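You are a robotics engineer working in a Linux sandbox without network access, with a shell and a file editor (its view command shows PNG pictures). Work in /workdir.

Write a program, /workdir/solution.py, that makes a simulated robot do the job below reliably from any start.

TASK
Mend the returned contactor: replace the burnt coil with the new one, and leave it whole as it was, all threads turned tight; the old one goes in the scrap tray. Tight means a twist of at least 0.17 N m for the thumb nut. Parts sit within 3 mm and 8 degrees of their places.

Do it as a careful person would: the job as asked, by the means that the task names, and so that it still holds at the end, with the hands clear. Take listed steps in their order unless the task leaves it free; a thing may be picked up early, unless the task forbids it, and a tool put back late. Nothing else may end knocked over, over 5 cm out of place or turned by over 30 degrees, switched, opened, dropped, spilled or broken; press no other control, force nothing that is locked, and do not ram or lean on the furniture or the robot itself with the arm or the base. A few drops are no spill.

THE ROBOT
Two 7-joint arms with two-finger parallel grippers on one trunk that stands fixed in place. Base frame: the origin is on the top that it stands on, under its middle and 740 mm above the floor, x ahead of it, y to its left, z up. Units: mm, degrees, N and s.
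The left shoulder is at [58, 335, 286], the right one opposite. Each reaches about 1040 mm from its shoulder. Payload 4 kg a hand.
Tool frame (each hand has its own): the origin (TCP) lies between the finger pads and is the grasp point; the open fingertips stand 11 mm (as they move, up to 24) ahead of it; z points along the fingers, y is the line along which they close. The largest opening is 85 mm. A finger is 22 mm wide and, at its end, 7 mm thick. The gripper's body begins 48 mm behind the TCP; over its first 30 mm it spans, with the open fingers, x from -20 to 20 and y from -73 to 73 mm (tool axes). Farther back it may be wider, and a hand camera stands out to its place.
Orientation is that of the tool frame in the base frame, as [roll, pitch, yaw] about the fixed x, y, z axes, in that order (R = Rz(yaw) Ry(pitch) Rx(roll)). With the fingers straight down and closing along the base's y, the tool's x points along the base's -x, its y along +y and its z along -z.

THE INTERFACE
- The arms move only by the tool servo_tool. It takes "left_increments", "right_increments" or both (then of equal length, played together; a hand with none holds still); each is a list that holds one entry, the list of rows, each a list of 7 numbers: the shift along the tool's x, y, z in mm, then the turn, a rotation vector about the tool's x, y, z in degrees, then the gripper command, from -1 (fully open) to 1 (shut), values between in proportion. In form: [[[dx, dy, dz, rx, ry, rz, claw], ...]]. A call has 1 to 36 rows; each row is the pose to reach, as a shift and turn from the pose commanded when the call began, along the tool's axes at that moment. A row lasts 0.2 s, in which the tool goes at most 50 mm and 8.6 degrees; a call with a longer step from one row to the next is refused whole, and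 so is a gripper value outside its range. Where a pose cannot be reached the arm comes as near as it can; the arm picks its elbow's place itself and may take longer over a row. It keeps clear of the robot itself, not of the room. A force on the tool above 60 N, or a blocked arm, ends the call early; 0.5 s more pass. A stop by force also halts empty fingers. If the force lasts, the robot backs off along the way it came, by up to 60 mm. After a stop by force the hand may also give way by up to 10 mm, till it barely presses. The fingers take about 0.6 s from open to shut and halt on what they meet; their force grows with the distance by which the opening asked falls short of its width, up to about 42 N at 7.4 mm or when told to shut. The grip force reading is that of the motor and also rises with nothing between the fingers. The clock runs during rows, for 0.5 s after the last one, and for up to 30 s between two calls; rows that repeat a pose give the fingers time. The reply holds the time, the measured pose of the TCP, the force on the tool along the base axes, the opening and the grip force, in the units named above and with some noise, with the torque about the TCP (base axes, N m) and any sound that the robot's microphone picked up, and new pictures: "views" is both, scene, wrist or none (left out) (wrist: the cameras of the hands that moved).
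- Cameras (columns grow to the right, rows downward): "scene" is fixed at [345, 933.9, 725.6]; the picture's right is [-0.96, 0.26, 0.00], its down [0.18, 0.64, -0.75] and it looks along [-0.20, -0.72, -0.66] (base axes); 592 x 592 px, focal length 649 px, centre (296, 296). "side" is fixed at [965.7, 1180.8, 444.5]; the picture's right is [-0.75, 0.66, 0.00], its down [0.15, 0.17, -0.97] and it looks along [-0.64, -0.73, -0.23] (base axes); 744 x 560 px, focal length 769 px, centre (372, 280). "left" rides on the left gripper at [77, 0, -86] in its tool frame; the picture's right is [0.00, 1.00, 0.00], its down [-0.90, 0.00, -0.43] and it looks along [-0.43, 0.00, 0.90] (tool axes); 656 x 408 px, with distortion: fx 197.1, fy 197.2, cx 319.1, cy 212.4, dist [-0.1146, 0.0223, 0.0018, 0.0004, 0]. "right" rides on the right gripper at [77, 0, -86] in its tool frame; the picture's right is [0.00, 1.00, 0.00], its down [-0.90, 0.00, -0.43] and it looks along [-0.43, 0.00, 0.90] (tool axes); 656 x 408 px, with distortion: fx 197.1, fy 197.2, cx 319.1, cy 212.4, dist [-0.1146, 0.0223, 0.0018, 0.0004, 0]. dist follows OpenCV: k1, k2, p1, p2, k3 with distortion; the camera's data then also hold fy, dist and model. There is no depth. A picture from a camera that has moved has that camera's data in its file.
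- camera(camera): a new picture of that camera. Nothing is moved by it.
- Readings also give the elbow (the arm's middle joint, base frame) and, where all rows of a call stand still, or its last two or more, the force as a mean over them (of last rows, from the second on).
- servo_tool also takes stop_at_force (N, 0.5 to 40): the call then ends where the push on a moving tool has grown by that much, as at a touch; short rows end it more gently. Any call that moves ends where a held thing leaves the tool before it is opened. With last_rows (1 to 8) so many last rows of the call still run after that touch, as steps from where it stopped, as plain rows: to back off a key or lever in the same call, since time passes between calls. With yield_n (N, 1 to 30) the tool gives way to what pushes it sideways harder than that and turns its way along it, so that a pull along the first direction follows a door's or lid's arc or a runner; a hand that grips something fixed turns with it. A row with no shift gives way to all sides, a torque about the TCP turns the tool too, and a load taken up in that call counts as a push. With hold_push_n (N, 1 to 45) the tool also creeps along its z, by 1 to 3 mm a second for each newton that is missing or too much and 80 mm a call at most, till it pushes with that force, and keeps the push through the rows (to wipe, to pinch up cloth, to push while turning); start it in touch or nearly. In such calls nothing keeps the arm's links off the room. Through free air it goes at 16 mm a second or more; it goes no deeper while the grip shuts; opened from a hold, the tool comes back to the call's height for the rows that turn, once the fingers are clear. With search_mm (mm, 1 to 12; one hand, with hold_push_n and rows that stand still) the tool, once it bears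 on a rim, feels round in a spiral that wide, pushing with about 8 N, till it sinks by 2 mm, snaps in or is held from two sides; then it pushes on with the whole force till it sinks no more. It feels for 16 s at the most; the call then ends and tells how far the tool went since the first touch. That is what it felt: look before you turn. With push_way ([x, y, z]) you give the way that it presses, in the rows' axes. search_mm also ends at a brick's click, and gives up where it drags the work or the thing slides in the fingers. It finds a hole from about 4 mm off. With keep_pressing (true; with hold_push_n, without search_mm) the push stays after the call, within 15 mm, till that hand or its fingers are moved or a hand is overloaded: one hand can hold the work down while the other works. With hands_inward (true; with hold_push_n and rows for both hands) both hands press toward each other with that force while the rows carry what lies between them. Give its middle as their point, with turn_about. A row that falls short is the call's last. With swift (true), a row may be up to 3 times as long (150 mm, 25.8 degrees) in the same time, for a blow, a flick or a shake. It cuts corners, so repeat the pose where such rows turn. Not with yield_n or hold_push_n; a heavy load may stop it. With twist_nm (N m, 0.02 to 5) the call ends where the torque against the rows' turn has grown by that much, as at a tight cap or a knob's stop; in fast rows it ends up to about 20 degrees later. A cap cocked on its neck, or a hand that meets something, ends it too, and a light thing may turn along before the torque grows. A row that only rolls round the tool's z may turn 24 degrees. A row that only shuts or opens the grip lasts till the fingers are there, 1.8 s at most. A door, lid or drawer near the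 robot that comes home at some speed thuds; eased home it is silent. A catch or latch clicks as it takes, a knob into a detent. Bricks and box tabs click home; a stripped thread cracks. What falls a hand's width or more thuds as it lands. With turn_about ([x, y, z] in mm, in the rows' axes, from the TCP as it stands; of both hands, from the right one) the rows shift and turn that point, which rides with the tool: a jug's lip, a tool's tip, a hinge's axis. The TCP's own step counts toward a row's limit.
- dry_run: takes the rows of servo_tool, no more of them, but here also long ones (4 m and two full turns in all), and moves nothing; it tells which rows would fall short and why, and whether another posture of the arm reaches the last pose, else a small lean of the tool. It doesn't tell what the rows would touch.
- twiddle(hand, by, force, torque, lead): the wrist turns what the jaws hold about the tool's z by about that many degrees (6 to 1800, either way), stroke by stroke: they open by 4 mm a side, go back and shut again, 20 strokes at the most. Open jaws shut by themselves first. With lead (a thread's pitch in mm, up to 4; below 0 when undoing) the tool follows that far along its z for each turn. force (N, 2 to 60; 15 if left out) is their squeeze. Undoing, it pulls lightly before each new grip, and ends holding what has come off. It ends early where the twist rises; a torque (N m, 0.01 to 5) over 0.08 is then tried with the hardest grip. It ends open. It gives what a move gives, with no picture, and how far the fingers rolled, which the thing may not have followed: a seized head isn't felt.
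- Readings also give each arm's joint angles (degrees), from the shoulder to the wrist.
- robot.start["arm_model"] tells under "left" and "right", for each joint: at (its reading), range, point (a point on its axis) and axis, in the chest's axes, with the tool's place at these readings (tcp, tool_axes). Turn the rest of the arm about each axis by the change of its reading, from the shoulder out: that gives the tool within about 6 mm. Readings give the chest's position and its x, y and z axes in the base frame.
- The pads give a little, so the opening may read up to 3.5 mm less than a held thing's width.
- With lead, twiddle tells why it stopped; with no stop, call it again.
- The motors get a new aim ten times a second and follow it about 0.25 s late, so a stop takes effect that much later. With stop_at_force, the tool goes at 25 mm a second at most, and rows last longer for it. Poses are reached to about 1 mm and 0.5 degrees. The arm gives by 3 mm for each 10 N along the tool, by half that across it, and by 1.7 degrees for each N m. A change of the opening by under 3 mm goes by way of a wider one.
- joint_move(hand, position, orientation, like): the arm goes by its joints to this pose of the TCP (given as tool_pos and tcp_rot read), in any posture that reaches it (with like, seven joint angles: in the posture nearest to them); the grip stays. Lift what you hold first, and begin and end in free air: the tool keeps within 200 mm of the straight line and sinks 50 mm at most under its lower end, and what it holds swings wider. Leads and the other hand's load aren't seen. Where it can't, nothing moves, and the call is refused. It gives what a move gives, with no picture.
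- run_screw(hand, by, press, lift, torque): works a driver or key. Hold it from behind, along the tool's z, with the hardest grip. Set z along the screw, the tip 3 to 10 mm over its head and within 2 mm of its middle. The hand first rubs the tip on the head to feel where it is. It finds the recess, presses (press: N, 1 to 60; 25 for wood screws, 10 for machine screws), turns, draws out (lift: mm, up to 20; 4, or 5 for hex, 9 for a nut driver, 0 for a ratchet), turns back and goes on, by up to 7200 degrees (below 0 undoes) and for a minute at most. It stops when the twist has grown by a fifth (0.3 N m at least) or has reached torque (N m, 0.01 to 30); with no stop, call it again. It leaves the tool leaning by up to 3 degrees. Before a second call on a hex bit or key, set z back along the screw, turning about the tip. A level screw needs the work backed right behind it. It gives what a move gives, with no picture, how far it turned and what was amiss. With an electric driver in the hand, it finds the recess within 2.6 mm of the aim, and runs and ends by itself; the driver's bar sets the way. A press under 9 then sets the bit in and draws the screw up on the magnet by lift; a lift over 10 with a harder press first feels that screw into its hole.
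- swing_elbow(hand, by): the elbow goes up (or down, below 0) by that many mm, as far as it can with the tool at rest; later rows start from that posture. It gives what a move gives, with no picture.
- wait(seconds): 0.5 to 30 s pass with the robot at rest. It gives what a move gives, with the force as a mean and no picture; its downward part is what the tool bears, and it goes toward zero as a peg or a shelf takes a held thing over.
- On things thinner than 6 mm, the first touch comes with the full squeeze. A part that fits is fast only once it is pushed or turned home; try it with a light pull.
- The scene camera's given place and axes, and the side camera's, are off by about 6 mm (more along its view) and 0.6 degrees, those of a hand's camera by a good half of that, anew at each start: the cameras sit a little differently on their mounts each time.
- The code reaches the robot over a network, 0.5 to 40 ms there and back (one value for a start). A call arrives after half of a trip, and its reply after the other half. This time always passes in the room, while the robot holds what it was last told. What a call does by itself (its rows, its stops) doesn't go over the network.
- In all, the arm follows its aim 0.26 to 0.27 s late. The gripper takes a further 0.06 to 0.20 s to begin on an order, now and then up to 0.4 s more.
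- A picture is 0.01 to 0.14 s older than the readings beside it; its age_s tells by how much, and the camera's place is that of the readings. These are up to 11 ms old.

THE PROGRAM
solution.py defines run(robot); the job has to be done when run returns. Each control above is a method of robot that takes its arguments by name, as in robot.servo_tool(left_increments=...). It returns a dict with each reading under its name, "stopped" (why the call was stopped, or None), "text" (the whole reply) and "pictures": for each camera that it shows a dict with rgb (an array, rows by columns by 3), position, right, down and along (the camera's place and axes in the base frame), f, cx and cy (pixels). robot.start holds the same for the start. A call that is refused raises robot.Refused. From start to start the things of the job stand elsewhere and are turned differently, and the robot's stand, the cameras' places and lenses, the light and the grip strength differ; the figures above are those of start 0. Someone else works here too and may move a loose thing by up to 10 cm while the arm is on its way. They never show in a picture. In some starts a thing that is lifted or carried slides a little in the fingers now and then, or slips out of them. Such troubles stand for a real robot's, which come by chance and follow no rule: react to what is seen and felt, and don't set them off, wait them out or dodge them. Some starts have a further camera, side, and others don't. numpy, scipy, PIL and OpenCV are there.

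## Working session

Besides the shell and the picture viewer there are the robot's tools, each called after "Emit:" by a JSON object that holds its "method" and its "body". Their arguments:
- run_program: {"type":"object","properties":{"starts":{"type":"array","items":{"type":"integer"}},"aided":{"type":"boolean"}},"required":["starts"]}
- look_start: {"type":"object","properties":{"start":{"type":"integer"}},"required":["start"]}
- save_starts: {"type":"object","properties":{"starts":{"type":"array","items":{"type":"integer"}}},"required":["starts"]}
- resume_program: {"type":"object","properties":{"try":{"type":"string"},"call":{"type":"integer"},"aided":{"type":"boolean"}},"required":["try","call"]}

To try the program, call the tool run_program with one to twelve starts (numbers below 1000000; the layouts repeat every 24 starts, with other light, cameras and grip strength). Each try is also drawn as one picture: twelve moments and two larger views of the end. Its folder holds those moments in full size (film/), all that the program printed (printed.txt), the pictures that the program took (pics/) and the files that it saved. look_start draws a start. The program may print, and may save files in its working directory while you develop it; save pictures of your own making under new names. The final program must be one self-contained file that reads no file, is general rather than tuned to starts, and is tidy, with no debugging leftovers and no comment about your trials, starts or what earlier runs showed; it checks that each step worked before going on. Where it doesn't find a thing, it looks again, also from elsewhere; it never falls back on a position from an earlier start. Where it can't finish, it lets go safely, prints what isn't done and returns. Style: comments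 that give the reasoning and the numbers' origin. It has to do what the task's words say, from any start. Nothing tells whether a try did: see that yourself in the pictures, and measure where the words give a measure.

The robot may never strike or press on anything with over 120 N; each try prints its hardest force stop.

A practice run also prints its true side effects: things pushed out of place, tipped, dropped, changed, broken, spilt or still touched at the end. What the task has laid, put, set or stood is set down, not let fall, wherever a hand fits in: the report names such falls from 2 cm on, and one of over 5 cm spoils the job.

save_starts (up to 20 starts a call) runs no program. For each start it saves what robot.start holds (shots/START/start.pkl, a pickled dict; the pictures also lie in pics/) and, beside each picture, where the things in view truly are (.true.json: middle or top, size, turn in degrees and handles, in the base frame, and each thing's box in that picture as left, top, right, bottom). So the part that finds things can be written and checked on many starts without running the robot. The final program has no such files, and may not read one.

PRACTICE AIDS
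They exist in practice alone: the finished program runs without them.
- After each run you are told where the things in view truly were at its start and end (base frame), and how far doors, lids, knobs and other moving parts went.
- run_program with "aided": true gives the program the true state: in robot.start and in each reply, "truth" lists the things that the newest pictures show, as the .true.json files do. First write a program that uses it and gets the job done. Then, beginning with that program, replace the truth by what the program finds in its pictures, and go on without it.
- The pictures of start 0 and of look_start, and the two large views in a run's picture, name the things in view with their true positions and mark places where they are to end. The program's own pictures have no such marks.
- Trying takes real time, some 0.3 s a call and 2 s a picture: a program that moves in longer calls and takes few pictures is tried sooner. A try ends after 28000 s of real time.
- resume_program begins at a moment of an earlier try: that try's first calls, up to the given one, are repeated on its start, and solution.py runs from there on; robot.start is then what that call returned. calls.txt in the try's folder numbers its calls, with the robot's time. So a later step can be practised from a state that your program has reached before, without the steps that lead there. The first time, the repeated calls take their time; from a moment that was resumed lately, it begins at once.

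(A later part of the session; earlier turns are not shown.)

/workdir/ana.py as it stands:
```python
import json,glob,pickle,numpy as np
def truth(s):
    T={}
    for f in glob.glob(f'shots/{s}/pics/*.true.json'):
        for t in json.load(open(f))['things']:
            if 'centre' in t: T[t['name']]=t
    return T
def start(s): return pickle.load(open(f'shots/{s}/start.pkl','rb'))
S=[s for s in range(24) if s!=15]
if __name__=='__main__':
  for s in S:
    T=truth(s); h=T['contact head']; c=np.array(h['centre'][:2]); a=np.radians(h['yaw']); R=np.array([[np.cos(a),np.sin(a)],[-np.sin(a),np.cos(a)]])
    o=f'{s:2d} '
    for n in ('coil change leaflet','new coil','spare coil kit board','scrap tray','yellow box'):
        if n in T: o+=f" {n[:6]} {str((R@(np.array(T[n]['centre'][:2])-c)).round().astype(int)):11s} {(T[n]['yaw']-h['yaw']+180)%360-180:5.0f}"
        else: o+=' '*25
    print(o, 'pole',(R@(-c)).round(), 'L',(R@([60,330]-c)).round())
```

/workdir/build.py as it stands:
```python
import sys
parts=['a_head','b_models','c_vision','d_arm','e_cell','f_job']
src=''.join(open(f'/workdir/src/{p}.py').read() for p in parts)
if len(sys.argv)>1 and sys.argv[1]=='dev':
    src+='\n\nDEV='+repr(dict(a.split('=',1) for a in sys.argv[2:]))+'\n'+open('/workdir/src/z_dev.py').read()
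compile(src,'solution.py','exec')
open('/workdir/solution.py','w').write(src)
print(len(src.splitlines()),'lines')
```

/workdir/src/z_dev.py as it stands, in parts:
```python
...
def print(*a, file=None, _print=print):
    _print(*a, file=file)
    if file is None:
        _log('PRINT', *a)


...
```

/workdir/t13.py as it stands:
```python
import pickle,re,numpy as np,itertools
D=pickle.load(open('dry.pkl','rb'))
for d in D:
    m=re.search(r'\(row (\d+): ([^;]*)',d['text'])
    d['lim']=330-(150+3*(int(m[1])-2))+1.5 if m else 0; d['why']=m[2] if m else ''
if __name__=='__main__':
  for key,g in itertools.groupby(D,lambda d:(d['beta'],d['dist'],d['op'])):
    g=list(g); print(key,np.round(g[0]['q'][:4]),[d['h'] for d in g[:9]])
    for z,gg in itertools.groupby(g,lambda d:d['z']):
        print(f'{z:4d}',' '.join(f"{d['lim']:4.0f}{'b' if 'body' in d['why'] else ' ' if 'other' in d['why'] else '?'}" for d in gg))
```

```bash
cd /workdir; cat src/c_vision.py; cat src/z_dev.py
```

```text
# ---------------------------------------------------------------------------
# Seeing: the models are laid over the pictures and moved till they match.
# ---------------------------------------------------------------------------

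def sample(image, uv):
    flat = np.asarray(uv, np.float32).reshape(-1, 2)
    table = np.resize(flat, (len(flat) // 512 + 1, 512, 2))    # remap takes no very long rows
    values = cv2.remap(image, table, None, cv2.INTER_LINEAR, borderMode=cv2.BORDER_REPLICATE)
    return values.reshape(-1, 3)[:len(flat)].reshape(*uv.shape[:-1], 3)


def colour_of(tone):
    """Brightness and two hues of pixels, such that shading changes only the first."""
    r, g, b = np.moveaxis(tone, -1, 0)
    light = (r + g + b) / 3
    return np.stack([np.log(light + 0.08), (r - g) / (light + 0.15), ((r + g) / 2 - b) / (light + 0.15)], -1)


def likelihood(colour, material):
    """Log density of a colour on a material, with long tails for glints and blurred edges."""
    off = np.sum(((colour - MEAN[material]) / SPREAD[material]) ** 2, axis=-1)
    return -4.5 * np.log1p(off / 6) - np.log(SPREAD[material]).sum(-1)


def evidence(colour, material, behind):
    """How much better a colour fits the material than whatever would be seen without it."""
    ground = np.maximum(likelihood(colour, MATERIALS.index('bench')), likelihood(colour, MATERIALS.index('shade')) - 1)
    ground = np.maximum(ground - np.where(behind == 0, 0, 2), likelihood(colour, behind))
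    gain = likelihood(colour, material) - np.maximum(ground, 0)
    # A pale part on the pale bench tells nothing either way, so a small loss counts as none.
    return np.clip(gain - np.clip(gain, -1.5, 0), -3, 3) / 3


class Camera:
    """The correction to a camera's given place, in its own axes, and how well that is known."""

    def __init__(self):
        self.mount = np.eye(4)
        self.stiffness = np.diag(1 / np.square((3, 3, 6, 0.35, 0.35, 0.35)))    # the stated errors


class View:
    def __init__(self, picture, camera, near=()):
        self.camera, self.near = camera, list(near)
        u, _, vt = np.linalg.svd(np.column_stack([picture['right'], picture['down'], picture['along']]))
        self.given = frame(picture['position'], u @ vt)
        self.focal = np.array([picture['f'], picture.get('fy', picture['f'])])
        self.middle = np.array([picture['cx'], picture['cy']]) - 0.5
        self.dist = np.array(picture.get('dist', np.zeros(5)), float)
        rgb = np.asarray(picture['rgb'], np.float32)
        # Most of the brighter half of a picture is bench: that sets white balance and exposure.
        pixels = rgb[::6, ::6].reshape(-1, 3)
        light = pixels.min(1)
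        self.tone = rgb / np.maximum(np.median(pixels[light >= np.median(light)], axis=0), 1)

    @property
    def pose(self):
        return self.given @ self.camera.mount

    @property
    def eye(self):
        return self.pose[:3, 3]

    def project(self, points):
        """Pixel coordinates, and whether they lie in the picture."""
        local = apply(inv(self.pose), points)
        x, y = np.moveaxis(local[..., :2] / np.maximum(local[..., 2:], 1), -1, 0)
        k1, k2, p1, p2, k3 = self.dist
        r2 = np.minimum(x * x + y * y, 9)
        radial = 1 + r2 * (k1 + r2 * (k2 + r2 * k3))
        uv = self.middle + self.focal * np.stack([x * radial + 2 * p1 * x * y + p2 * (r2 + 2 * x * x),
                                                  y * radial + 2 * p2 * x * y + p1 * (r2 + 2 * y * y)], -1)
        inside = (uv > 2).all(-1) & (uv < np.array(self.tone.shape[1::-1]) - 3).all(-1)
        return uv, inside & (local[..., 2] > 20) & (r2 < 4)

    def pixel(self, point):
        """The width of a pixel at that point, in mm."""
        return norm(point - self.eye) / self.focal[0]

    def grid(self, centre, step, count):
        """A square of points around centre, facing the camera, and its two directions."""
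        across = swing(Z, unit(centre - self.eye))[:, :2].T
        ticks = np.arange(-count, count + 1) * step
        return centre + np.stack(np.meshgrid(ticks, ticks), -1) @ across, across

    def trace(self, things, points):
        """What is seen toward the points: distance, index of the thing, material, face number.

        The robot's own parts count as things past the end of the list."""
        rays = unit(points.reshape(-1, 3) - self.eye)
        depth = np.full(len(rays), np.inf)
        owner, material, face = np.full(len(rays), -1), np.zeros(len(rays), int), np.zeros(len(rays))
        for index, thing in enumerate([*things, *self.near]):
            shape, toward = thing.shape, thing.centre - self.eye
            some = np.flatnonzero(rays @ toward > np.sqrt(max(0, toward @ toward - shape.radius ** 2)) - 1)
            if not len(some):
                continue
            eye, local = apply(inv(thing.pose), self.eye), rays[some] @ thing.pose[:3, :3]
            far, solid, axis = shape.cast(eye, local)
            nearer = far < depth[some]
            some, far, solid, axis, local = some[nearer], far[nearer], solid[nearer], axis[nearer], local[nearer]
            level = (eye + local * far[:, None])[np.arange(len(far)), axis]
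            level = np.where(shape.round[solid] & (axis < 2), solid, level)
            depth[some], owner[some], material[some] = far, index, shape.material[solid]
            face[some] = 1e5 * (index + 1) + 1e3 * (4 * material[some] + axis) + level
        return [a.reshape(points.shape[:-1]) for a in (depth, owner, material, face)]


def match_edges(view, thing, others, reach):
    """Looks for each visible edge of the model within reach pixels of where it should be.

    Returns the points, the directions across the edges, the offsets found along these (mm),
    the width of a pixel there, and how clear each edge was (0 to 1)."""
    spacing = max(3 * view.pixel(thing.centre), thing.shape.radius / 16)
    points, along, _ = thing.shape.outline(apply(inv(thing.pose), view.eye), spacing)
    points, along = apply(thing.pose, points), along @ thing.pose[:3, :3].T
    across = np.cross(unit(points - view.eye), along)
    keep = view.project(points)[1] & (norm(across) > 0.3)
    points, along, across = points[keep], along[keep], unit(across[keep])
    pixel = view.pixel(points)
    aside = across * pixel[:, None]
    depth, owner, material, face = view.trace([thing, *others], points + np.multiply.outer([-0.7, 0, 0.7], aside))
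    keep = ((depth[1] > norm(points - view.eye) - 0.8) & (np.abs(face[0] - face[2]) > 0.5)
            & (owner == 0).any(0) & (owner <= len(others)).all(0))
    points, along, across, pixel, aside = (a[keep] for a in (points, along, across, pixel, aside))
    material = material[:, keep]

    # The profile across each edge, in half pixels, averaged over three pixels along it.
    offsets = np.arange(-2 * reach - 3, 2 * reach + 4) / 2
    uv = view.project(points)[0]
    step, slide = view.project(points + aside)[0] - uv, unit(view.project(points + 0.1 * along)[0] - uv)
    line = uv[:, None] + offsets[:, None] * step[:, None]
    profile = np.mean([sample(view.tone, line + s * slide[:, None]) for s in (-1, 0, 1)], axis=0)
    slope = norm(profile[:, 4:] + profile[:, 3:-1] - profile[:, 1:-3] - profile[:, :-4]) / 2
    before, peak, after = slope[:, :-2], slope[:, 1:-1], slope[:, 2:]
    contrast = peak / (profile[:, 3:-3].mean(-1) + 0.2)
    clear = contrast ** 2 / (contrast ** 2 + 0.1 ** 2) * ((peak >= before) & (peak > after))
    colour = colour_of(profile)
    sides = likelihood(colour[:, :-6], material[0][:, None]) + likelihood(colour[:, 6:], material[2][:, None])
    merit = (np.log(clear + 1e-3) + 0.5 * np.log(contrast + 1e-3) + 0.15 * sides
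             - (offsets[3:-3] / reach) ** 2)
    best = np.arange(len(points)), merit.argmax(1)
    bend = np.minimum(before[best] - 2 * peak[best] + after[best], -1e-6)
    found = offsets[3:-3][best[1]] + np.clip((before[best] - after[best]) / bend, -1, 1) / 4
    return points, across, found * pixel, pixel, clear[best]


# How far a pose may be off (mm and degrees), by the way a thing is supported.
LEVEL = (10, 10, 0.01, 0.01, 0.01, 10)
FREE = (6, 6, 6, 8, 8, 8)
PINCHED = (0.3, 0.3, 4, 0.4, 0.4, 0.4)    # between the pads, its weight may make it slide down
FIXED = (0.01,) * 6


def fit(thing, views, others, spread, reaches=(6, 4, 3, 2, 2), calibrate=0.0):
    """Moves the thing till its edges lie on those in the pictures (Gauss-Newton).

    With calibrate, the camera's place on its mount is solved for as well. Its value is the share
    of the knowledge gained that is kept, as errors of the model do not average out."""
    camera = views[0].camera
    stiffness, total = np.zeros((12, 12)), np.zeros(12)
    stiffness[:6, :6] = np.diag(1 / np.square(spread))
    stiffness[6:, 6:] = camera.stiffness if calibrate else 1e9 * np.eye(6)
    for reach in reaches:
        table = []
        for view in views:
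            points, across, found, pixel, clear = match_edges(view, thing, others, reach)
            by_thing = np.c_[across, np.radians(np.cross(points - thing.centre, across))]
            by_camera = -np.c_[across, np.radians(np.cross(points - view.eye, across))] @ np.kron(np.eye(2), view.pose[:3, :3])
            table.append(np.c_[np.c_[by_thing, by_camera, found] / pixel[:, None], clear])
        rows, offsets, weights = np.split(np.vstack(table), [12, 13], axis=1)
        step = np.zeros(12)
        for width in reach * np.array([1, 0.6, 0.4, 0.3, 0.25]):
            weighted = (rows * weights / (1 + ((offsets - rows @ step[:, None]) / width) ** 2)).T
            normal = weighted @ rows + stiffness
            step = np.linalg.solve(normal, weighted @ offsets[:, 0] - stiffness @ total)
        total += step
        thing.pose = shifted(turned(thing.pose, step[3:6], thing.centre), step[:3])
        if calibrate:
            camera.mount = camera.mount @ frame(step[6:9], rot(step[9:]))
    if calibrate:
        camera.stiffness += calibrate * (np.linalg.inv(np.linalg.inv(normal)[6:, 6:]) - camera.stiffness)


def agreement(thing, views, others):
    """The share of the model's edges that the pictures show, and the mean evidence of its colours."""
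    edges, colours = [np.zeros(10)], [np.zeros(10)]    # a thing hardly in view is not well seen
    for view in views:
        _, _, found, pixel, clear = match_edges(view, thing, others, 2)
        edges.append(clear * np.exp(-0.5 * (found / pixel / 0.8) ** 2))
        points, _ = view.grid(thing.centre, thing.shape.radius / 18, 20)
        uv, inside = view.project(points)
        _, owner, material, _ = view.trace([thing, *others], points)
        shown = inside & (owner == 0)
        if shown.any():
            behind = view.trace(others, points[shown])[2]
            colours.append(evidence(colour_of(sample(view.tone, uv[shown])), material[shown], behind))
    return np.concatenate(edges).mean(), np.concatenate(colours).mean()


def grain(image):
    """The direction of the edges in a small picture, as a doubled angle times their clearness."""
    gx, gy = (cv2.Sobel(image, cv2.CV_32F, *d) / 4 for d in ((1, 0), (0, 1)))
    xx, yy, xy = ((a * b).sum(-1) for a, b in ((gx, gx), (gy, gy), (gx, gy)))
    floor = (0.15 * (image.mean(-1) + 0.2)) ** 2
    return cv2.GaussianBlur(np.stack([xx - yy, 2 * xy], -1) / (xx + yy + floor)[..., None], (0, 0), 0.7)


def smoothed(view, centre, step):
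    return cv2.GaussianBlur(view.tone, (0, 0), max(0.3, 0.4 * step / view.pixel(centre)))


def template_scores(shape, attitudes, view, others, centre, step, size, margin):
    """Slides a small drawing of the shape in each attitude over the picture around centre."""
    points, across = view.grid(centre, step, size + margin)
    uv, inside = view.project(points)
    depth, owner, behind, _ = view.trace(others, points)
    shown = inside & (depth > norm(centre - view.eye) - 0.5 * shape.radius) & (owner < len(others))
    tone = sample(smoothed(view, centre, step), uv)
    materials = np.unique(shape.material)
    layers = np.dstack([*(evidence(colour_of(tone), m, behind) for m in materials), grain(tone)]) * shown[..., None]
    side = 2 * size + 1
    patches = np.lib.stride_tricks.sliding_window_view(layers.astype(np.float32), (side, side), (0, 1))
    patches = patches.reshape((2 * margin + 1) ** 2, -1)

    rays = unit(view.grid(centre, step, size)[0].reshape(-1, 3) - view.eye)
    paint = np.random.default_rng(0).random((3 * len(MATERIALS) + 1, 3), np.float32)
    drawings = []
    for R in attitudes:
        far, solid, axis = shape.cast((view.eye - centre) @ R + shape.centre, rays @ R)
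        material = np.where(np.isfinite(far), shape.material[solid], -1).reshape(side, side)
        edges = grain(paint[np.where(material < 0, -1, 3 * material + axis.reshape(side, side))])
        # Edges are scaled so that a busy drawing has no advantage over a plain one.
        edges *= 2 * size / (np.sqrt((edges ** 2).sum()) + 1e-6)
        drawings.append(np.concatenate([material == materials[:, None, None], np.moveaxis(edges, -1, 0)]).ravel())
    return (patches @ np.array(drawings, np.float32).T).reshape(2 * margin + 1, 2 * margin + 1, -1), across


def propose(shape, attitudes, views, others, centre, radius, supports, count):
    """The best few poses of a shape that rests at one of the heights in supports near centre."""
    size = 15
    step = shape.radius / (size - 1)
    ticks = np.arange(-radius, radius + 1, step)
    drops = np.array([-((shape.hull - shape.centre) @ R[2]).min() for R in attitudes])
    places = np.array(list(itertools.product(centre[0] + ticks, centre[1] + ticks, supports)))
    places = places[:, None] + drops[:, None] * Z
    centre = places.mean((0, 1))
    margin = min(22, int(np.abs(places - centre).max() / step) + 2)
    total = np.zeros(places.shape[:2])
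    for view in views:
        if view.project(centre)[1]:
            scores, across = template_scores(shape, attitudes, view, others, centre, step, size, margin)
            rays, toward = places - view.eye, centre - view.eye
            on_grid = (rays * (toward @ toward / (rays @ toward))[..., None] - toward) @ across.T
            cell = np.clip(np.rint(on_grid / step).astype(int) + margin, 0, 2 * margin)
            total += scores[cell[..., 1], cell[..., 0], np.arange(len(attitudes))]
    poses = []
    for a in np.argsort(-total.max(0)):
        R, place = attitudes[a], places[total[:, a].argmax(), a]
        pose = frame(place - R @ shape.centre, R)
        if len(poses) < count and all(norm(rotvec(R.T @ p[:3, :3])) > 25 for p in poses):
            poses.append(pose)
    return poses, total.max() / size ** 2


def seeds(telltales, size, height, views, others, centre, radius):
    """Places where unexplained patches of the telltale colours show, the strongest first."""
    step = max(4.0, size / 6)
    ticks = np.arange(-radius, radius + 1, step)
    points = np.stack([*np.meshgrid(centre[0] + ticks, centre[1] + ticks), np.full((len(ticks),) * 2, height)], -1)
    votes, voters = 0, 1
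    for view in views:
        uv, inside = view.project(points)
        _, owner, behind, _ = view.trace(others, points)
        colour = colour_of(sample(view.tone, uv))
        # What belongs to a known thing is no news, and neither is the blur along its rim.
        signs = [weight * evidence(colour, MATERIALS.index(m), 0) * ~grown(behind == MATERIALS.index(m), 2)
                 for m, weight in telltales.items()]
        busy = np.isin(owner, [i for i, t in enumerate(others) if t.shape is LEAFLET]) | (owner >= len(others))
        shown = inside & ~grown(busy, 2)
        sign = np.maximum(np.max(signs, axis=0), 0) * shown
        # A patch much larger than the thing is something else.
        patch = cv2.GaussianBlur(sign, (0, 0), 0.35 * size / step) - cv2.GaussianBlur(sign, (0, 0), 1.2 * size / step)
        # Things beyond the bench show at another place in each picture, so no one picture counts for much.
        patch = np.maximum(patch, 0)
        votes, voters = votes + patch / (patch + 0.05), voters + cv2.GaussianBlur(1.0 * shown, (0, 0), 2)
    strength = votes / voters
    window = np.ones((int(2 * size / step) | 1,) * 2)
    peaks = (strength >= cv2.dilate(strength, window)) & (strength > 0.04)
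    return points[peaks][np.argsort(-strength[peaks])]


def grown(mask, cells):
    return cv2.dilate(mask.astype(np.uint8), np.ones((2 * cells + 1,) * 2)).astype(bool)
import os, time, pickle, traceback, functools
np.set_printoptions(precision=1, suppress=True, linewidth=200)
_LOG = open('log.txt', 'w', buffering=1)
os.makedirs('keep', exist_ok=True)
_S = dict(depth=0, n=0, pic=0, t=0.0, truth={}, cell=None, stack=[])
_NAMES = {'new coil': 'new coil', 'burnt coil': 'burnt coil', 'armature': 'sprung armature', 'head': 'contact head',
          'thumb nut': 'thumb nut', 'housing': 'magnet housing', 'jig': 'repair jig', 'board': 'spare coil kit board',
          'scrap tray': 'scrap tray', 'leaflet': 'coil change leaflet'}


def _log(*a):
    print(f"{_S['t']:6.1f} {time.process_time():5.0f}c " + '  ' * _S['depth'] + ' '.join(str(x) for x in a), file=_LOG)


def _p(T):
    if T is None:
        return 'None'
    return f'{T[:3, 3]} yaw {bearing(T[:3, 0]):.1f} tilt {tilt_of(T):.1f}'


def _err(th):
    if th.pose is None:
        return f'{th.name}: unknown'
    ts = _S['truth'].get(_NAMES.get(th.name), [])
    o = f'{th.name}: c={th.centre} yaw {bearing(th.pose[:3, 0]):.1f} tilt {tilt_of(th.pose):.1f}'
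    if ts:
        c = th.centre.copy()
        if 'coil' in th.name:
            c = apply(th.pose, th.shape.centre * (1, 1, 0) + 16.5 * Z)
        t = min(ts, key=lambda t: norm(c - t['centre']))
        o += f" | err {c - t['centre']} dyaw {wrap(bearing(th.pose[:3, 0]) - t['yaw']):.1f} true tilt {t['tilt']}"
    return o


def _short(a):
    if isinstance(a, Thing):
        return a.name
    if isinstance(a, Arm):
        return a.name
    if isinstance(a, Step):
        return f'Step({_short(a.grasp)} -> {_p(a.goal)} last={a.last})'
    if isinstance(a, Grasp):
        return f'Grasp({a.arm.name} at {a.pose[:3, 3]} y={a.pose[:3, 1]} z={a.pose[:3, 2]} w={a.width:.1f} o={a.opening:.0f})'
    if isinstance(a, np.ndarray):
        return _p(a) if a.shape == (4, 4) else str(a) if a.size < 7 else f'arr{a.shape}'
    if isinstance(a, (list, tuple)):
        if a and isinstance(a[0], View):
            return 'views' + str([getattr(v, 'idx', '-') for v in a])
        return '[' + ', '.join(_short(x) for x in a) + ']' if len(a) < 4 else f'list{len(a)}'
    if isinstance(a, View):
        return f"view{getattr(a, 'idx', '-')}"
    if isinstance(a, (float, np.floating)):
        return f'{a:.2f}'
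    return str(a)[:60]


def _trace(cls, name, quiet=False):
    f = getattr(cls, name)

    @functools.wraps(f)
    def g(self, *a, **k):
        head = f"{name}({', '.join(_short(x) for x in a)})"
        if not quiet:
            _log('>', head)
            _S['depth'] += 1
        _S['stack'].append(name + ':' + (a[0].name if a and isinstance(a[0], Thing) else ''))
        c0 = time.process_time()
        try:
            r = f(self, *a, **k)
        except Exception as e:
            _S['depth'] -= not quiet
            _S['stack'].pop()
            _log('!', name, type(e).__name__, e)
            raise
        _S['depth'] -= not quiet
        _S['stack'].pop()
        th = [x for x in a if isinstance(x, Thing)]
        cell = _S['cell']
        extra = ''
        if name in ('track_contactor', 'survey'):
            extra = _err(cell.housing)
        elif name == 'check_hold':
            extra = _err(a[0].held) + f' hold {a[0].hold[:3, 3]} {rotvec(_S["job"].grasp.pose[:3, :3] @ a[0].hold[:3, :3])}'
        elif name == 'find_surroundings':
            for t in (cell.leaflet, cell.tray, cell.board, cell.new_coil):
                _log('   ', _err(t))
        elif th and name not in ('quality', 'candidates', 'recognise'):
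            extra = _err(th[0])
        if name == 'candidates':
            r_ = ' '.join(f'{s:.2f}@{p[:2, 3]}/{bearing(p[:3, 0]):.0f}' for s, p in r)
        elif name == 'route':
            r_ = None if r is None else f'{len(r)} legs'
        else:
            r_ = _short(r)
        if name == 'route' and r is not None and time.process_time() - c0 < 1:
            return r
        _log('<' if not quiet else '=', head if quiet else name, '->', r_, extra, f'[{time.process_time() - c0:.1f}c]')
        return r
    setattr(cls, name, g)


for _n in ('survey', 'find_surroundings', 'look_at', 'recognise', 'examine', 'search', 'locate', 'confirm', 'track_contactor'):
    _trace(Cell, _n)
_trace(Cell, 'candidates', True)
_trace(Arm, 'route', True)
_trace(Planner, 'plan', True)
for _n in ('withdraw', 'close_in', 'take', 'lift', 'check_hold', 'set_down', 'insert', 'check_seat', 'move', 'find', 'unscrew',
           'tighten', 'draw_up', 'let_go'):
    _trace(Job, _n)
_agreement = agreement


def agreement(thing, views, others):
    r = _agreement(thing, views, others)
    _log(f'. agree {thing.name} e={r[0]:.2f} c={r[1]:.2f} q={r[0] + r[1] / 2:.2f} at {_p(thing.pose)}')
    return r


_view_init = View.__init__


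def _vi(self, picture, *a, **k):
    _view_init(self, picture, *a, **k)
    self.idx = picture.get('idx', '-')


View.__init__ = _vi


def _keep(reply, state):
    if 'truth' in reply:
        seen = {}
        for t in reply['truth']:
            if 'centre' in t:
                seen.setdefault(t['name'], []).append(t)
        _S['truth'].update(seen)
    for name, pic in (reply.get('pictures') or {}).items():
        pic['idx'] = _S['pic']
        cell = _S['cell']
        d = dict(tag='/'.join(_S['stack'][-2:]), cam=name, pic={**pic, 'rgb': cv2.imencode('.png', np.asarray(pic['rgb']))[1]},
                 truth=reply.get('truth'), reply={k: v for k, v in state.items() if k not in ('pictures', 'truth', 'text')})
        if cell:
            d['poses'] = [(t.name, t.pose) for t in (cell.jig, cell.housing, cell.tray, cell.board, cell.leaflet, *cell.parts)]
            d['fitted'] = [p.fitted for p in cell.parts]
            d['mounts'] = {a.name: (a.camera.mount, a.camera.stiffness) for a in cell.arms}
            d['held'] = {a.name: (cell.parts.index(a.held), a.hold) for a in cell.arms if a.held}
        pickle.dump(d, open(f"keep/{_S['pic']:03d}.pkl", 'wb'))
        _S['pic'] += 1


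class _Proxy:
    def __init__(self, robot):
        self._r, self.start, self.Refused = robot, robot.start, robot.Refused
        self._state = dict(robot.start)
        _keep(robot.start, self._state)

    def __getattr__(self, name):
        def call(**k):
            _S['n'] += 1
            if _S['t'] > float(DEV.get('limit', 1500)):
                raise SystemError('dev time limit')
            try:
                r = getattr(self._r, name)(**k)
            except Exception as e:
                _log('REFUSED', name, e, str(k)[:600])
                raise
            self._state.update(r)
            _S['t'] = r.get('t', _S['t'])
            if name == 'camera':
                _log(f"#{_S['n']} picture {_S['pic']} {k['camera']}")
            else:
                hand = k.get('hand') or (_S['cell'].worker.name if name == 'wait' and _S['cell'].worker else None) or ('left' if 'left_increments' in k else 'right')
                rows = k.get(hand + '_increments', [[]])[0]
                opt = {a: b for a, b in k.items() if 'increments' not in a and a != 'hand'}
                s = self._state
                _log(f"#{_S['n']} {name[:5]} {hand[0]} n={len(rows)} {np.array(rows[-1][:6]) if rows else ''} {opt or ''} ->",
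                     np.array(s[hand + '_tool_pos']), np.array(s[hand + '_tcp_rot']), 'F', np.array(s[hand + '_ft_force']),
                     'T', s[hand + '_ft_torque'][2], 'w', s[hand + '_grip_width'], s[hand + '_grip_force'],
                     'q', np.array(s[hand + '_joint angles']).round().astype(int)[[2, 3, 5, 6]], 'el%.0f' % _S['cell'].arms[hand == 'right'].posture(frame(s[hand + '_tool_pos'], Rotation.from_euler('xyz', s[hand + '_tcp_rot'], degrees=True).as_matrix())[None])[0][0].__sub__(s[hand + '_elbow']).__pow__(2).sum() ** .5,
                     ('STOP ' + r['stopped'][:50]) if r.get('stopped') else '', 'SHORT' if any('out of reach' in a for a in r) else '',
                     ('HEARD ' + str(r['heard'])) if r.get('heard') else '')
            _keep(r, self._state)
            return r
        return call


_job_init, _tasks, _run = Job.__init__, Job.tasks, run


def _ji(self, robot):
    _job_init(self, robot)
    _S['cell'], _S['job'] = self.cell, self


Job.__init__ = _ji
Job.tasks = lambda self: _tasks(self)[:int(DEV.get('tasks', 99))]
if 'extra' in DEV:
    exec(open('/workdir/src/' + DEV['extra']).read())


def print(*a, file=None, _print=print):
    _print(*a, file=file)
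    if file is None:
        _log('PRINT', *a)


def run(robot):
    try:
        _run(_Proxy(robot))
    except Exception:
        _log(traceback.format_exc())
        print(traceback.format_exc()[-400:])
    _log('END')
```

```bash
cd /workdir; cat mock.py; cat t15.py; cat lg.sh; cat off.py; ls runs; df -h . | tail -1
```

```text
"""Kinematic mock with perfect vision: python3 mock.py LAYOUTS [drop chance] [seed]"""
from off import *
import random,traceback
NAMES={'new coil':'new_coil','spare coil kit board':'board','scrap tray':'tray'}
VERB=False
class M:
    Refused=Fake.Refused
    def __init__(s,start): s.start=start; s.calls=0; s.t=0; s.lifts=0; s.worst={}
    def camera(s,camera): return {'pictures':s.start['pictures']}
    def wait(s,seconds): return {'stopped':None}
    def dry_run(s,**k): return {'text':''}
    def swing_elbow(s,**k): return {}
    def servo_tool(s,stop_at_force=None,twist_nm=None,hold_push_n=None,**k):
        (key,(rows,)),=k.items(); h=key.split('_')[0]; arm=s.cell.arms[h=='right']; T0=arm.pose; stop=None; s.calls+=1
        assert len(rows)<=36
        prev=np.eye(4); w=float(arm.reading('grip_width')); tools=[]
        for r in rows:
            D=frame(r[:3],rot(r[3:6])); d=inv(prev)@D; prev=D; a=rotvec(d[:3,:3])
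            assert norm(d[:3,3])<=50 and (norm(a)<=8.6 or (norm(a[:2])<.01 and norm(a)<=24.001)),(d[:3,3],a)
            T=T0@D; w=(1-r[6])*42.5; s.t+=.2; tools.append(T)
            if arm.held:
                p=arm.held; P=T@arm.hold; low=apply(P,p.shape.hull)[:,2].min(); w=s.job.grasp.width
                inside=norm((inv(s.cell.housing.pose)@P)[:2,3]-p.seat[:2,3])<3
                floor=p.seat[2,3]+THREAD*(p.shape is NUT) if inside else 4*(TRAY.distance(apply(inv(s.cell.tray.pose),P[:3,3]*(1,1,0)))<2)
                if not inside:
                    pts,rad=arm.spheres(T[None],w); low=min(low,(pts[0,:,2]-rad).min())
                if stop_at_force and low<floor-.2 and r[2]>0: stop='touch'; break
                if s.slip and low>floor+20 and random.random()<.3: s.slip=False; s.lost=p; p.pose=P; w=(1-r[6])*42.5; stop='left the tool'; break
            elif s.job.closing: w=s.job.closing
        if twist_nm==.12: stop='twist'; T=T0
        room=arm.posture(np.array(tools))[3].min()
        if room<-6: print('   ROOM',round(room),T[:3,3])
        s.t+=.5
        return {'stopped':stop,h+'_tool_pos':T[:3,3],h+'_tcp_rot':Rotation.from_matrix(T[:3,:3]).as_euler('xyz',degrees=True),h+'_grip_width':w}
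def jp(s):
    e,w,_,_=s.posture(s.pose[None]); return [s.shoulder,s.shoulder,0,e[0],0,w[0],0]
_jp=Arm.joint_points
Arm.joint_points=lambda s: jp(s) if hasattr(s,'shoulder') else _jp(s)
Arm.elbow_drift=lambda s:0
Arm.look=lambda s:None
Cell.confirm=lambda s,i,v:0
Cell.track_contactor=lambda s,v:None
Job.check_hold=lambda s,a,v:None
Job.check_seat=lambda s,*a:None
Job.draw_up=lambda s,*a:True
_take=Job.take
def take(s,part,g):
    s.closing=g.width; _take(s,part,g); s.closing=0; r=s.cell.robot; r.lifts+=1; r.slip=random.random()<r.chance
    if VERB: print('   take',part.name,g.arm.name,part.centre,'up',part.pose[2,:3],'lean',angle_between((part.pose@g.pose)[:3,2],-Z).round())
Job.take=take
def scatter(cell,part):
    for _ in range(500):
        R=rot(random.uniform(0,360)*Z)@random.choice(part.attitudes); place=part.centre*(1,1,0)+rot(random.uniform(0,360)*Z)@X*random.uniform(20,130)
        P=Planner.resting(part,R,place); L=load_spheres(part.shape)
        if apply(inv(cell.jig.pose),place)[1]>-170 and gaps(apply(P,L[:,:3])[None],L[:,3],cell.things_but(part)+cell.fixtures())[0]>0: part.pose=P; return
def examine(s,item,point,others):
    n=len(s.look_at(point,max(item.shape.radius,40)+35,3))
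    if n<2: print('   VIEWS',n,item.name,point)
    item.sure=n>0; return n>0
Cell.examine=examine
def search(s,item,others=None):
    if getattr(s.robot,'lost',None) is item: scatter(s,item); s.robot.lost=None; s.robot.drops.append(f'{item.name} up{item.pose[2,:3]} at{apply(inv(s.jig.pose),item.centre)[:2].round()}')
    if not s.examine(item,item.centre,[]): raise Stuck('no view')
Cell.search=search
def setup(n):
    T=TRUTH[n]; r=M(ana.start(n)); r.slip=False; r.drops=[]; job=Job(r); job.closing=0; c=r.cell=job.cell; r.job=job
    def P(t,sh): R=rot(t['yaw']*Z); return frame(np.array(t['centre'])-R@sh.centre,R)
    h=T['contact head']; c.jig.pose=frame((*h['centre'][:2],0),rot(h['yaw']*Z)); c.place_housing(c.jig.pose)
    for k,a in NAMES.items():
        if k in T: it=getattr(c,a); it.pose=P(T[k],it.shape)
    if 'coil change leaflet' in T:
        t=T['coil change leaflet']; R=rot(t['yaw']*Z); c.leaflet.pose=frame(np.array([*t['centre'][:2],0])+R@(0,-95,0),R@LEAFLET_LEAN)
    for p in c.contactor()[2:]: p.sure=True
    above=np.array([c.housing.pose@frame((x,0,z),down(0)) for x in (-34,34) for z in (58,200)])
    c.worker=max(c.arms,key=lambda arm:-np.abs(norm(above[:,:2,3]-arm.shoulder[:2])-480).max())
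    return r,job
TRUTH={n:ana.truth(n) for n in ana.S}
FILL={'scrap tray':{2:(51,156,65),3:(125,140,-124),5:(134,86,97),8:(94,-188,-97),11:(94,170,-141),18:(40,490,96),17:(80,150,-120),20:(70,140,-150),10:(110,-150,-70),13:(80,-170,-100),16:(120,-160,-90),21:(90,-140,-110),22:(100,-180,-60)},
'coil change leaflet':{0:(-119,270,89),2:(-225,-208,105),5:(-193,-302,102),18:(-261,281,86),14:(-130,230,90)},
'spare coil kit board':{3:(558,629,-171),5:(81,-517,125),8:(88,453,-90),11:(434,621,-147),18:(57,-141,116)}}
for k,d in FILL.items():
    for n,(x,y,a) in d.items(): TRUTH[n].setdefault(k,dict(centre=[x,y,15 if 'tray' in k else 4],yaw=a))
if __name__=='__main__':
    L=ana.S if sys.argv[1]=='all' else [int(x) for x in sys.argv[1].split(',')]; VERB=len(L)==1
    for n in L:
        random.seed(n*1000+int(sys.argv[3]) if len(sys.argv)>3 else 0)
        miss=[k for k in ('contact head','new coil','scrap tray') if k not in TRUTH[n]]
        if miss: print(n,'no truth for',miss); continue
        r,job=setup(n); r.chance=float(sys.argv[2]) if len(sys.argv)>2 else 0; t0=time.time(); res='ok'
        try:
            for t in job.tasks()[1:]: job.persist(*t[1:],tries=5)
            job.let_go()
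        except Stuck as e: res=f'STUCK {t[0]}: {e} LAST {r.drops[-1:]}'
        except Exception: res=traceback.format_exc()[-700:]
        print(n,job.cell.worker.name,res,'lifts',r.lifts,'drops',len(r.drops),'calls',r.calls,'t',round(r.t),'cpu',round(time.time()-t0),'strokes',[job.nut_grasp(k)[1] for k in job.cell.nuts] if res=='ok' else '',flush=True)
from off import *
from t13 import D
from scipy.optimize import least_squares
c=Cell(Fake(ana.start(1))); L,R=c.arms
D=[d for d in D if 0<d['lim']<180]
T=np.array([frame((60,330-d['lim'],d['z']),down(90+d['h'])) for d in D])
import collections
G=collections.defaultdict(list)
for i,d in enumerate(D): G[(d['beta'],d['dist'],d['op'])].append(i)
def cyl(P,a,b,r):
    u=unit(b-a); t=(P-a)@u; l=norm(b-a); g=np.stack([norm(P-a-t[...,None]*u)-r,np.abs(t-l/2)-l/2],-1)
    return norm(np.maximum(g,0))+np.minimum(g.max(-1),0)
p0=dict(col=48,sr=48,sa=55,sb=55,ur=47,uo=35,ue=0,px=6,py=30,pk=.6,pz=-55,pr=19,cx=83,cz=-100,cr=22,vx=62,vy=22,vz=-152,vr=25,bx=-42,bz=-96,br=22,wr=47,qy=45,qz=-78,qr=21)
def res(x):
    p=dict(zip(p0,x)); out=np.zeros(len(D))
    for k,I in G.items():
        d=D[I[0]]; pts=d['pts']; axis=rot((90-d['q'][0])*Z)@X; sh=L.shoulder; inner=k[2]/2
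        half=[(s*p['px'],p['py']+p['pk']*inner,p['pz'],p['pr']) for s in (1,-1)]+[(p['vx'],p['vy'],p['vz'],p['vr']),(0,p['qy'],p['qz'],p['qr']),(0,inner+12,fingertip(k[2])-50,17)]
        H=np.vstack([half,np.array(half)*(1,-1,1,1),[(p['cx'],0,p['cz'],p['cr']),(p['bx'],0,p['bz'],p['br'])]+[(0,0,-z,p['wr']) for z in range(124,320,31)]])
        P=H[:,:3]@T[I][:,:3,:3].transpose(0,2,1)+T[I][:,None,:3,3]
        g=np.min([cyl(P,sh*(1,1,0),sh,p['col']),cyl(P,sh-p['sa']*axis,sh+p['sb']*axis,p['sr']),cyl(P,sh+p['uo']*axis,pts[3]+p['ue']*axis,p['ur'])],0)-H[:,3]
        out[I]=g.min(1)
    return out
x0=np.array(list(p0.values()),float); w=np.array([30 if k=='pk' else 3 if k in('col','pr','cr','vr','br','qr') else .5 for k in p0])
def f(x):
    r=res(x); return np.r_[np.where(r>0,2*r,r),w*(x-x0)]
m=least_squares(f,x0,diff_step=1e-2); print({k:round(v,1) for k,v in zip(p0,m.x.tolist())})
r=res(m.x); print(np.percentile(r,[1,10,50,90,99,100]))
for k,I in G.items():
    if k[0] in (45,135) or k[2]==40: continue
    print(k)
    for z in (130,160,190,220,260,320): print(z,' '.join(f"{next((r[i] for i in I if D[i]['z']==z and D[i]['h']==h),np.nan):4.0f}" for h in (-150,-120,-90,-45,0,45,90,120,150)))
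#!/bin/bash
# lg.sh RUN [level] [from-time] [to-time] [width]: 0 = outline, 1 = no calls, 2 = all
f=/workdir/runs/$1/log.txt; L=${2:-0}
awk -v a=${3:-0} -v b=${4:-99999} '($1+0>=a && $1+0<=b) || $2 !~ /c$/' $f | sed -E 's/ +/ /g; s/\[ /[/g; s/ \]/]/g; s/ tilt 0.0//g; s/ true tilt 0( |$)/ /; s/ \[0\.[0-9]c\]//; s/-> None //' |
if [ $L = 0 ]; then grep -E '^ ?[0-9.]+ [0-9]+c (!|PRINT|REFUSED|END|< (move|unscrew|tighten|survey|find|locate|search)[ ]|= plan|= route)|Error|File|HEARD'
elif [ $L = 1 ]; then grep -vE '[0-9]c (\. agree|> (look_at|recognise|track_c|confirm|check_|take|lift|withdraw|find_s|examine)|< (look_at|withdraw|lift|take|close_in))' | grep -E -v '[0-9]c #.*[0-9]\] *$|picture [0-9]+ '
else grep -vE '[0-9]c (> (look_at|recognise|track_c|confirm)|< look_at)'; fi | sed -E "s/ servo ([lr]) n=/ \1/; s/\{.stop_at_force.: ([0-9.]+)\}/f\1/; s/STOP the force on.*/STOP/; s/(-?180\.|-?179\.[89]) -?0\.[0-2]? //; s/ -?0\. -?0\. -?0\.\]/]/" | cut -c1-${5:-190}
import sys,glob,pickle,time
for f in ('a_head','b_models','c_vision','d_arm','e_cell','f_job'): exec(compile(open(f'/workdir/src/{f}.py').read(),f'/workdir/src/{f}.py','exec'))
from montage import *
import ana
np.set_printoptions(precision=1,suppress=True,linewidth=170)
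class Fake:
    class Refused(Exception): pass
    def __init__(s,start): s.start=start
if __name__=='__main__':
    st=ana.start(6); print(st.keys()); print(st['arm_model']['left'])
    c=Cell(Fake(st))
    for p in c.parts: print(p.name,len(p.attitudes),[np.round(R[2],2).tolist() for R in p.attitudes], len(resting_attitudes(p.shape)))
    for a in c.arms:
        print(a.shoulder,a.polar(a.aim),a.posture(a.aim[None]),a.reading('joint angles'),a.reading('elbow'),a.joint_points()[3])
def kload(run,i):
    s=pickle.load(open(glob.glob(f'/workdir/runs/{run}/keep')[0]+f'/{i:03d}.pkl','rb')); s['pic']['rgb']=cv2.imdecode(s['pic']['rgb'],1); return s
def kcount(run): return len(glob.glob(f'/workdir/runs/{run}/keep/*.pkl'))
def kcell(run,i,cell=None):
    """A cell in the state in which picture i was taken, and that view."""
    s=kload(run,i)
    if cell is None:
        ks=[kload(run,k) for k in range(4)]; cell=Cell(Fake({**ks[0]['reply'],'pictures':{k['cam']:k['pic'] for k in ks[::-1] if 'poses' not in k}}))
    cell.reply.update(s['reply'])
    if 'poses' in s:
        for t,(n,p) in zip((cell.jig,cell.housing,cell.tray,cell.board,cell.leaflet,*cell.parts),s['poses']): t.pose=p
        for p,f in zip(cell.parts,s['fitted']): p.fitted=f
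        for a in cell.arms:
            a.camera.mount,a.camera.stiffness=s['mounts'][a.name]; a.held=None; a.aim=a.pose; a.opening=float(a.reading('grip_width'))
            if a.name in s['held']: a.held,a.hold=cell.parts[s['held'][a.name][0]],s['held'][a.name][1]
    if s['cam'] in('left','right'):
        a=cell.arms[s['cam']=='right']
        cell.robot.camera=lambda camera: {'pictures':{camera:s['pic']}}
        v=a.look(); v.tool=a.pose
    else: v=cell.room_view(s['pic'])
    v.rgb=s['pic']['rgb']; v.truth=s['truth']; v.tag=s['tag']; v.idx=i
    return cell,v
def kviews(run,I):
    cell=None; V=[]
    for i in I:
        cell,v=kcell(run,i,cell); V.append(v)
    return cell,V
def overlay(v,things,others=(),size=500,centre=None,half=None):
    c=things[0].centre if centre is None else centre
    uv=v.project(c)[0]; h=half or things[0].shape.radius/v.pixel(c)*1.15; k=size/(2*h)
    M=np.array([[k,0,size/2-k*uv[0]],[0,k,size/2-k*uv[1]]])
    im=cv2.warpAffine(v.rgb,M,(size,size),flags=cv2.INTER_CUBIC); im=(255*(im/255.)**.75).astype('u1')
    for th in things:
        p,a,f,px,cl=match_edges(v,th,[t for t in (*things,*others) if t is not th],2)
        for q,r,c_ in zip(v.project(p)[0],f/px,cl):
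            q=M[:,:2]@q+M[:,2]; cv2.circle(im,(int(q[0]*16),int(q[1]*16)),24,(0,255,0) if abs(r)<.8 and c_>.4 else (255,0,255),-1,cv2.LINE_AA,4)
    return Image.fromarray(im)
def show(run,I,cols=3,w=520,crop=None):
    ims=[]
    for i in I:
        im=Image.fromarray(kload(run,i)['pic']['rgb'])
        if crop: im=im.crop(crop)
        elif im.size!=(656,408):
            c=Image.new('RGB',(656,408)); im.thumbnail((656,408)); c.paste(im); im=c
        ims.append(im)
    montage(ims,'/workdir/pics/m.png',cols,w,[f"{i} {kload(run,i)['tag']}" for i in I])
def diff(a,b):
    D=inv(b)@a; return np.r_[D[:3,3],rotvec(D[:3,:3])]
014_start102
014_start126
014_start150
014_start174
014_start54
014_start78
015_start174
015_start198
015_start222
015_start246
015_start270
015_start294
015_start318
015_start342
015_start366
015_start390
015_start54
015_start6
016_start174
016_start198
016_start246
016_start318
016_start414
016_start438
016_start54
016_start6
019_start126
019_start2
019_start4
021_start3
023_start0
023_start11
023_start18
023_start3
023_start5
023_start8
024_start1
/dev/vda        252G  2.5G   79G   4% /
```

```bash
cd /workdir; python3 build.py; cat ed.py; cat t13.py | head -30; python3 - <<'E'
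from off import *
st=ana.start(1)
for n in ('left','right'):
    m=st['arm_model'][n]; print(n)
    for k in ('at','point','axis'): print(k,np.round(np.array(m[k]),2).tolist())
E
cat src/x_dry.py
```

```text
1918 lines
def ed(name,*pairs):
    p=f'/workdir/src/{name}.py'; s=open(p).read()
    for a,b in zip(pairs[::2],pairs[1::2]):
        if '…' in a:
            i0,i1=a.split('…'); assert s.count(i0)==1,(s.count(i0),i0); i=s.index(i0); j=s.index(i1,i+len(i0)); s=s[:i]+b+s[j:]
        else:
            assert s.count(a)==1,(s.count(a),a); s=s.replace(a,b)
    open(p,'w').write(s)
import pickle,re,numpy as np,itertools
D=pickle.load(open('dry.pkl','rb'))
for d in D:
    m=re.search(r'\(row (\d+): ([^;]*)',d['text'])
    d['lim']=330-(150+3*(int(m[1])-2))+1.5 if m else 0; d['why']=m[2] if m else ''
if __name__=='__main__':
  for key,g in itertools.groupby(D,lambda d:(d['beta'],d['dist'],d['op'])):
    g=list(g); print(key,np.round(g[0]['q'][:4]),[d['h'] for d in g[:9]])
    for z,gg in itertools.groupby(g,lambda d:d['z']):
        print(f'{z:4d}',' '.join(f"{d['lim']:4.0f}{'b' if 'body' in d['why'] else ' ' if 'other' in d['why'] else '?'}" for d in gg))
left
at [-2.14, 16.59, 34.88, 82.0, -9.44, 84.35, -143.18]
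point [[60.0, 330.0, -128.3], [59.8, 335.4, 0.0], [119.6, 344.0, 201.7], [183.3, 341.1, 402.2], [353.0, 460.4, 380.7], [437.5, 523.4, 370.2], [437.6, 523.3, 202.8]]
axis [[0.0, 0.0, -1.0], [-0.04, 1.0, 0.0], [0.29, 0.01, 0.96], [-0.58, 0.8, 0.16], [0.8, 0.6, -0.1], [-0.6, 0.8, 0.0], [-0.0, 0.0, -1.0]]
right
at [50.05, 24.46, 0.2, 66.51, -0.09, 89.02, 130.13]
point [[60.0, -330.0, -128.3], [64.1, -333.5, 0.0], [125.0, -270.8, 191.5], [176.0, -199.9, 383.0], [305.5, -36.4, 379.5], [373.6, 44.6, 377.7], [373.5, 44.8, 210.2]]
axis [[0.0, 0.0, 1.0], [-0.77, 0.64, 0.0], [-0.27, -0.32, -0.91], [-0.76, 0.64, -0.0], [-0.64, -0.76, 0.02], [-0.76, 0.64, 0.0], [0.0, -0.0, 1.0]]
def _probe(job):
    cell=job.cell; L,R=cell.arms; rob=cell.robot._r
    def dry(arm,tools,claw):
        steps=[inv(arm.aim)@t for t in tools]
        rows=[[*s[:3,3],*rotvec(s[:3,:3]),claw] for s in steps]
        return rob.dry_run(**{arm.name+'_increments':[rows]})
    out=[]
    R.travel(frame((60,60,200),down(90)))
    for beta,dist in ((90,380),(45,380),(0,380),(135,380),(170,380),(90,520)):
        L.travel(L.from_polar([beta,dist,380,0,0,0]),right_of_way=False); L.raise_elbow()
        for op in (85,40):
          if op==40 and beta not in (0,): continue
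          R.set_fingers(op)
          for z in (30,80,130,160,190,220,260,320):
            for heading in (-150,-120,-90,-45,0,45,90,120,150):
                tools=[frame((60,150+3*k,z),down(90+heading)) for k in range(35)]
                r=dry(R,[frame((60,60,z),down(90+heading))]+tools,1-2*op/85)
                out.append(dict(beta=beta,dist=dist,op=op,z=z,h=heading,text=r['text'],q=L.reading('joint angles'),pts=L.joint_points()))
          R.set_fingers(85)
          pickle.dump(out,open('dry.pkl','wb'))
Job.tasks=lambda self:[('probe',_probe,self)]
```

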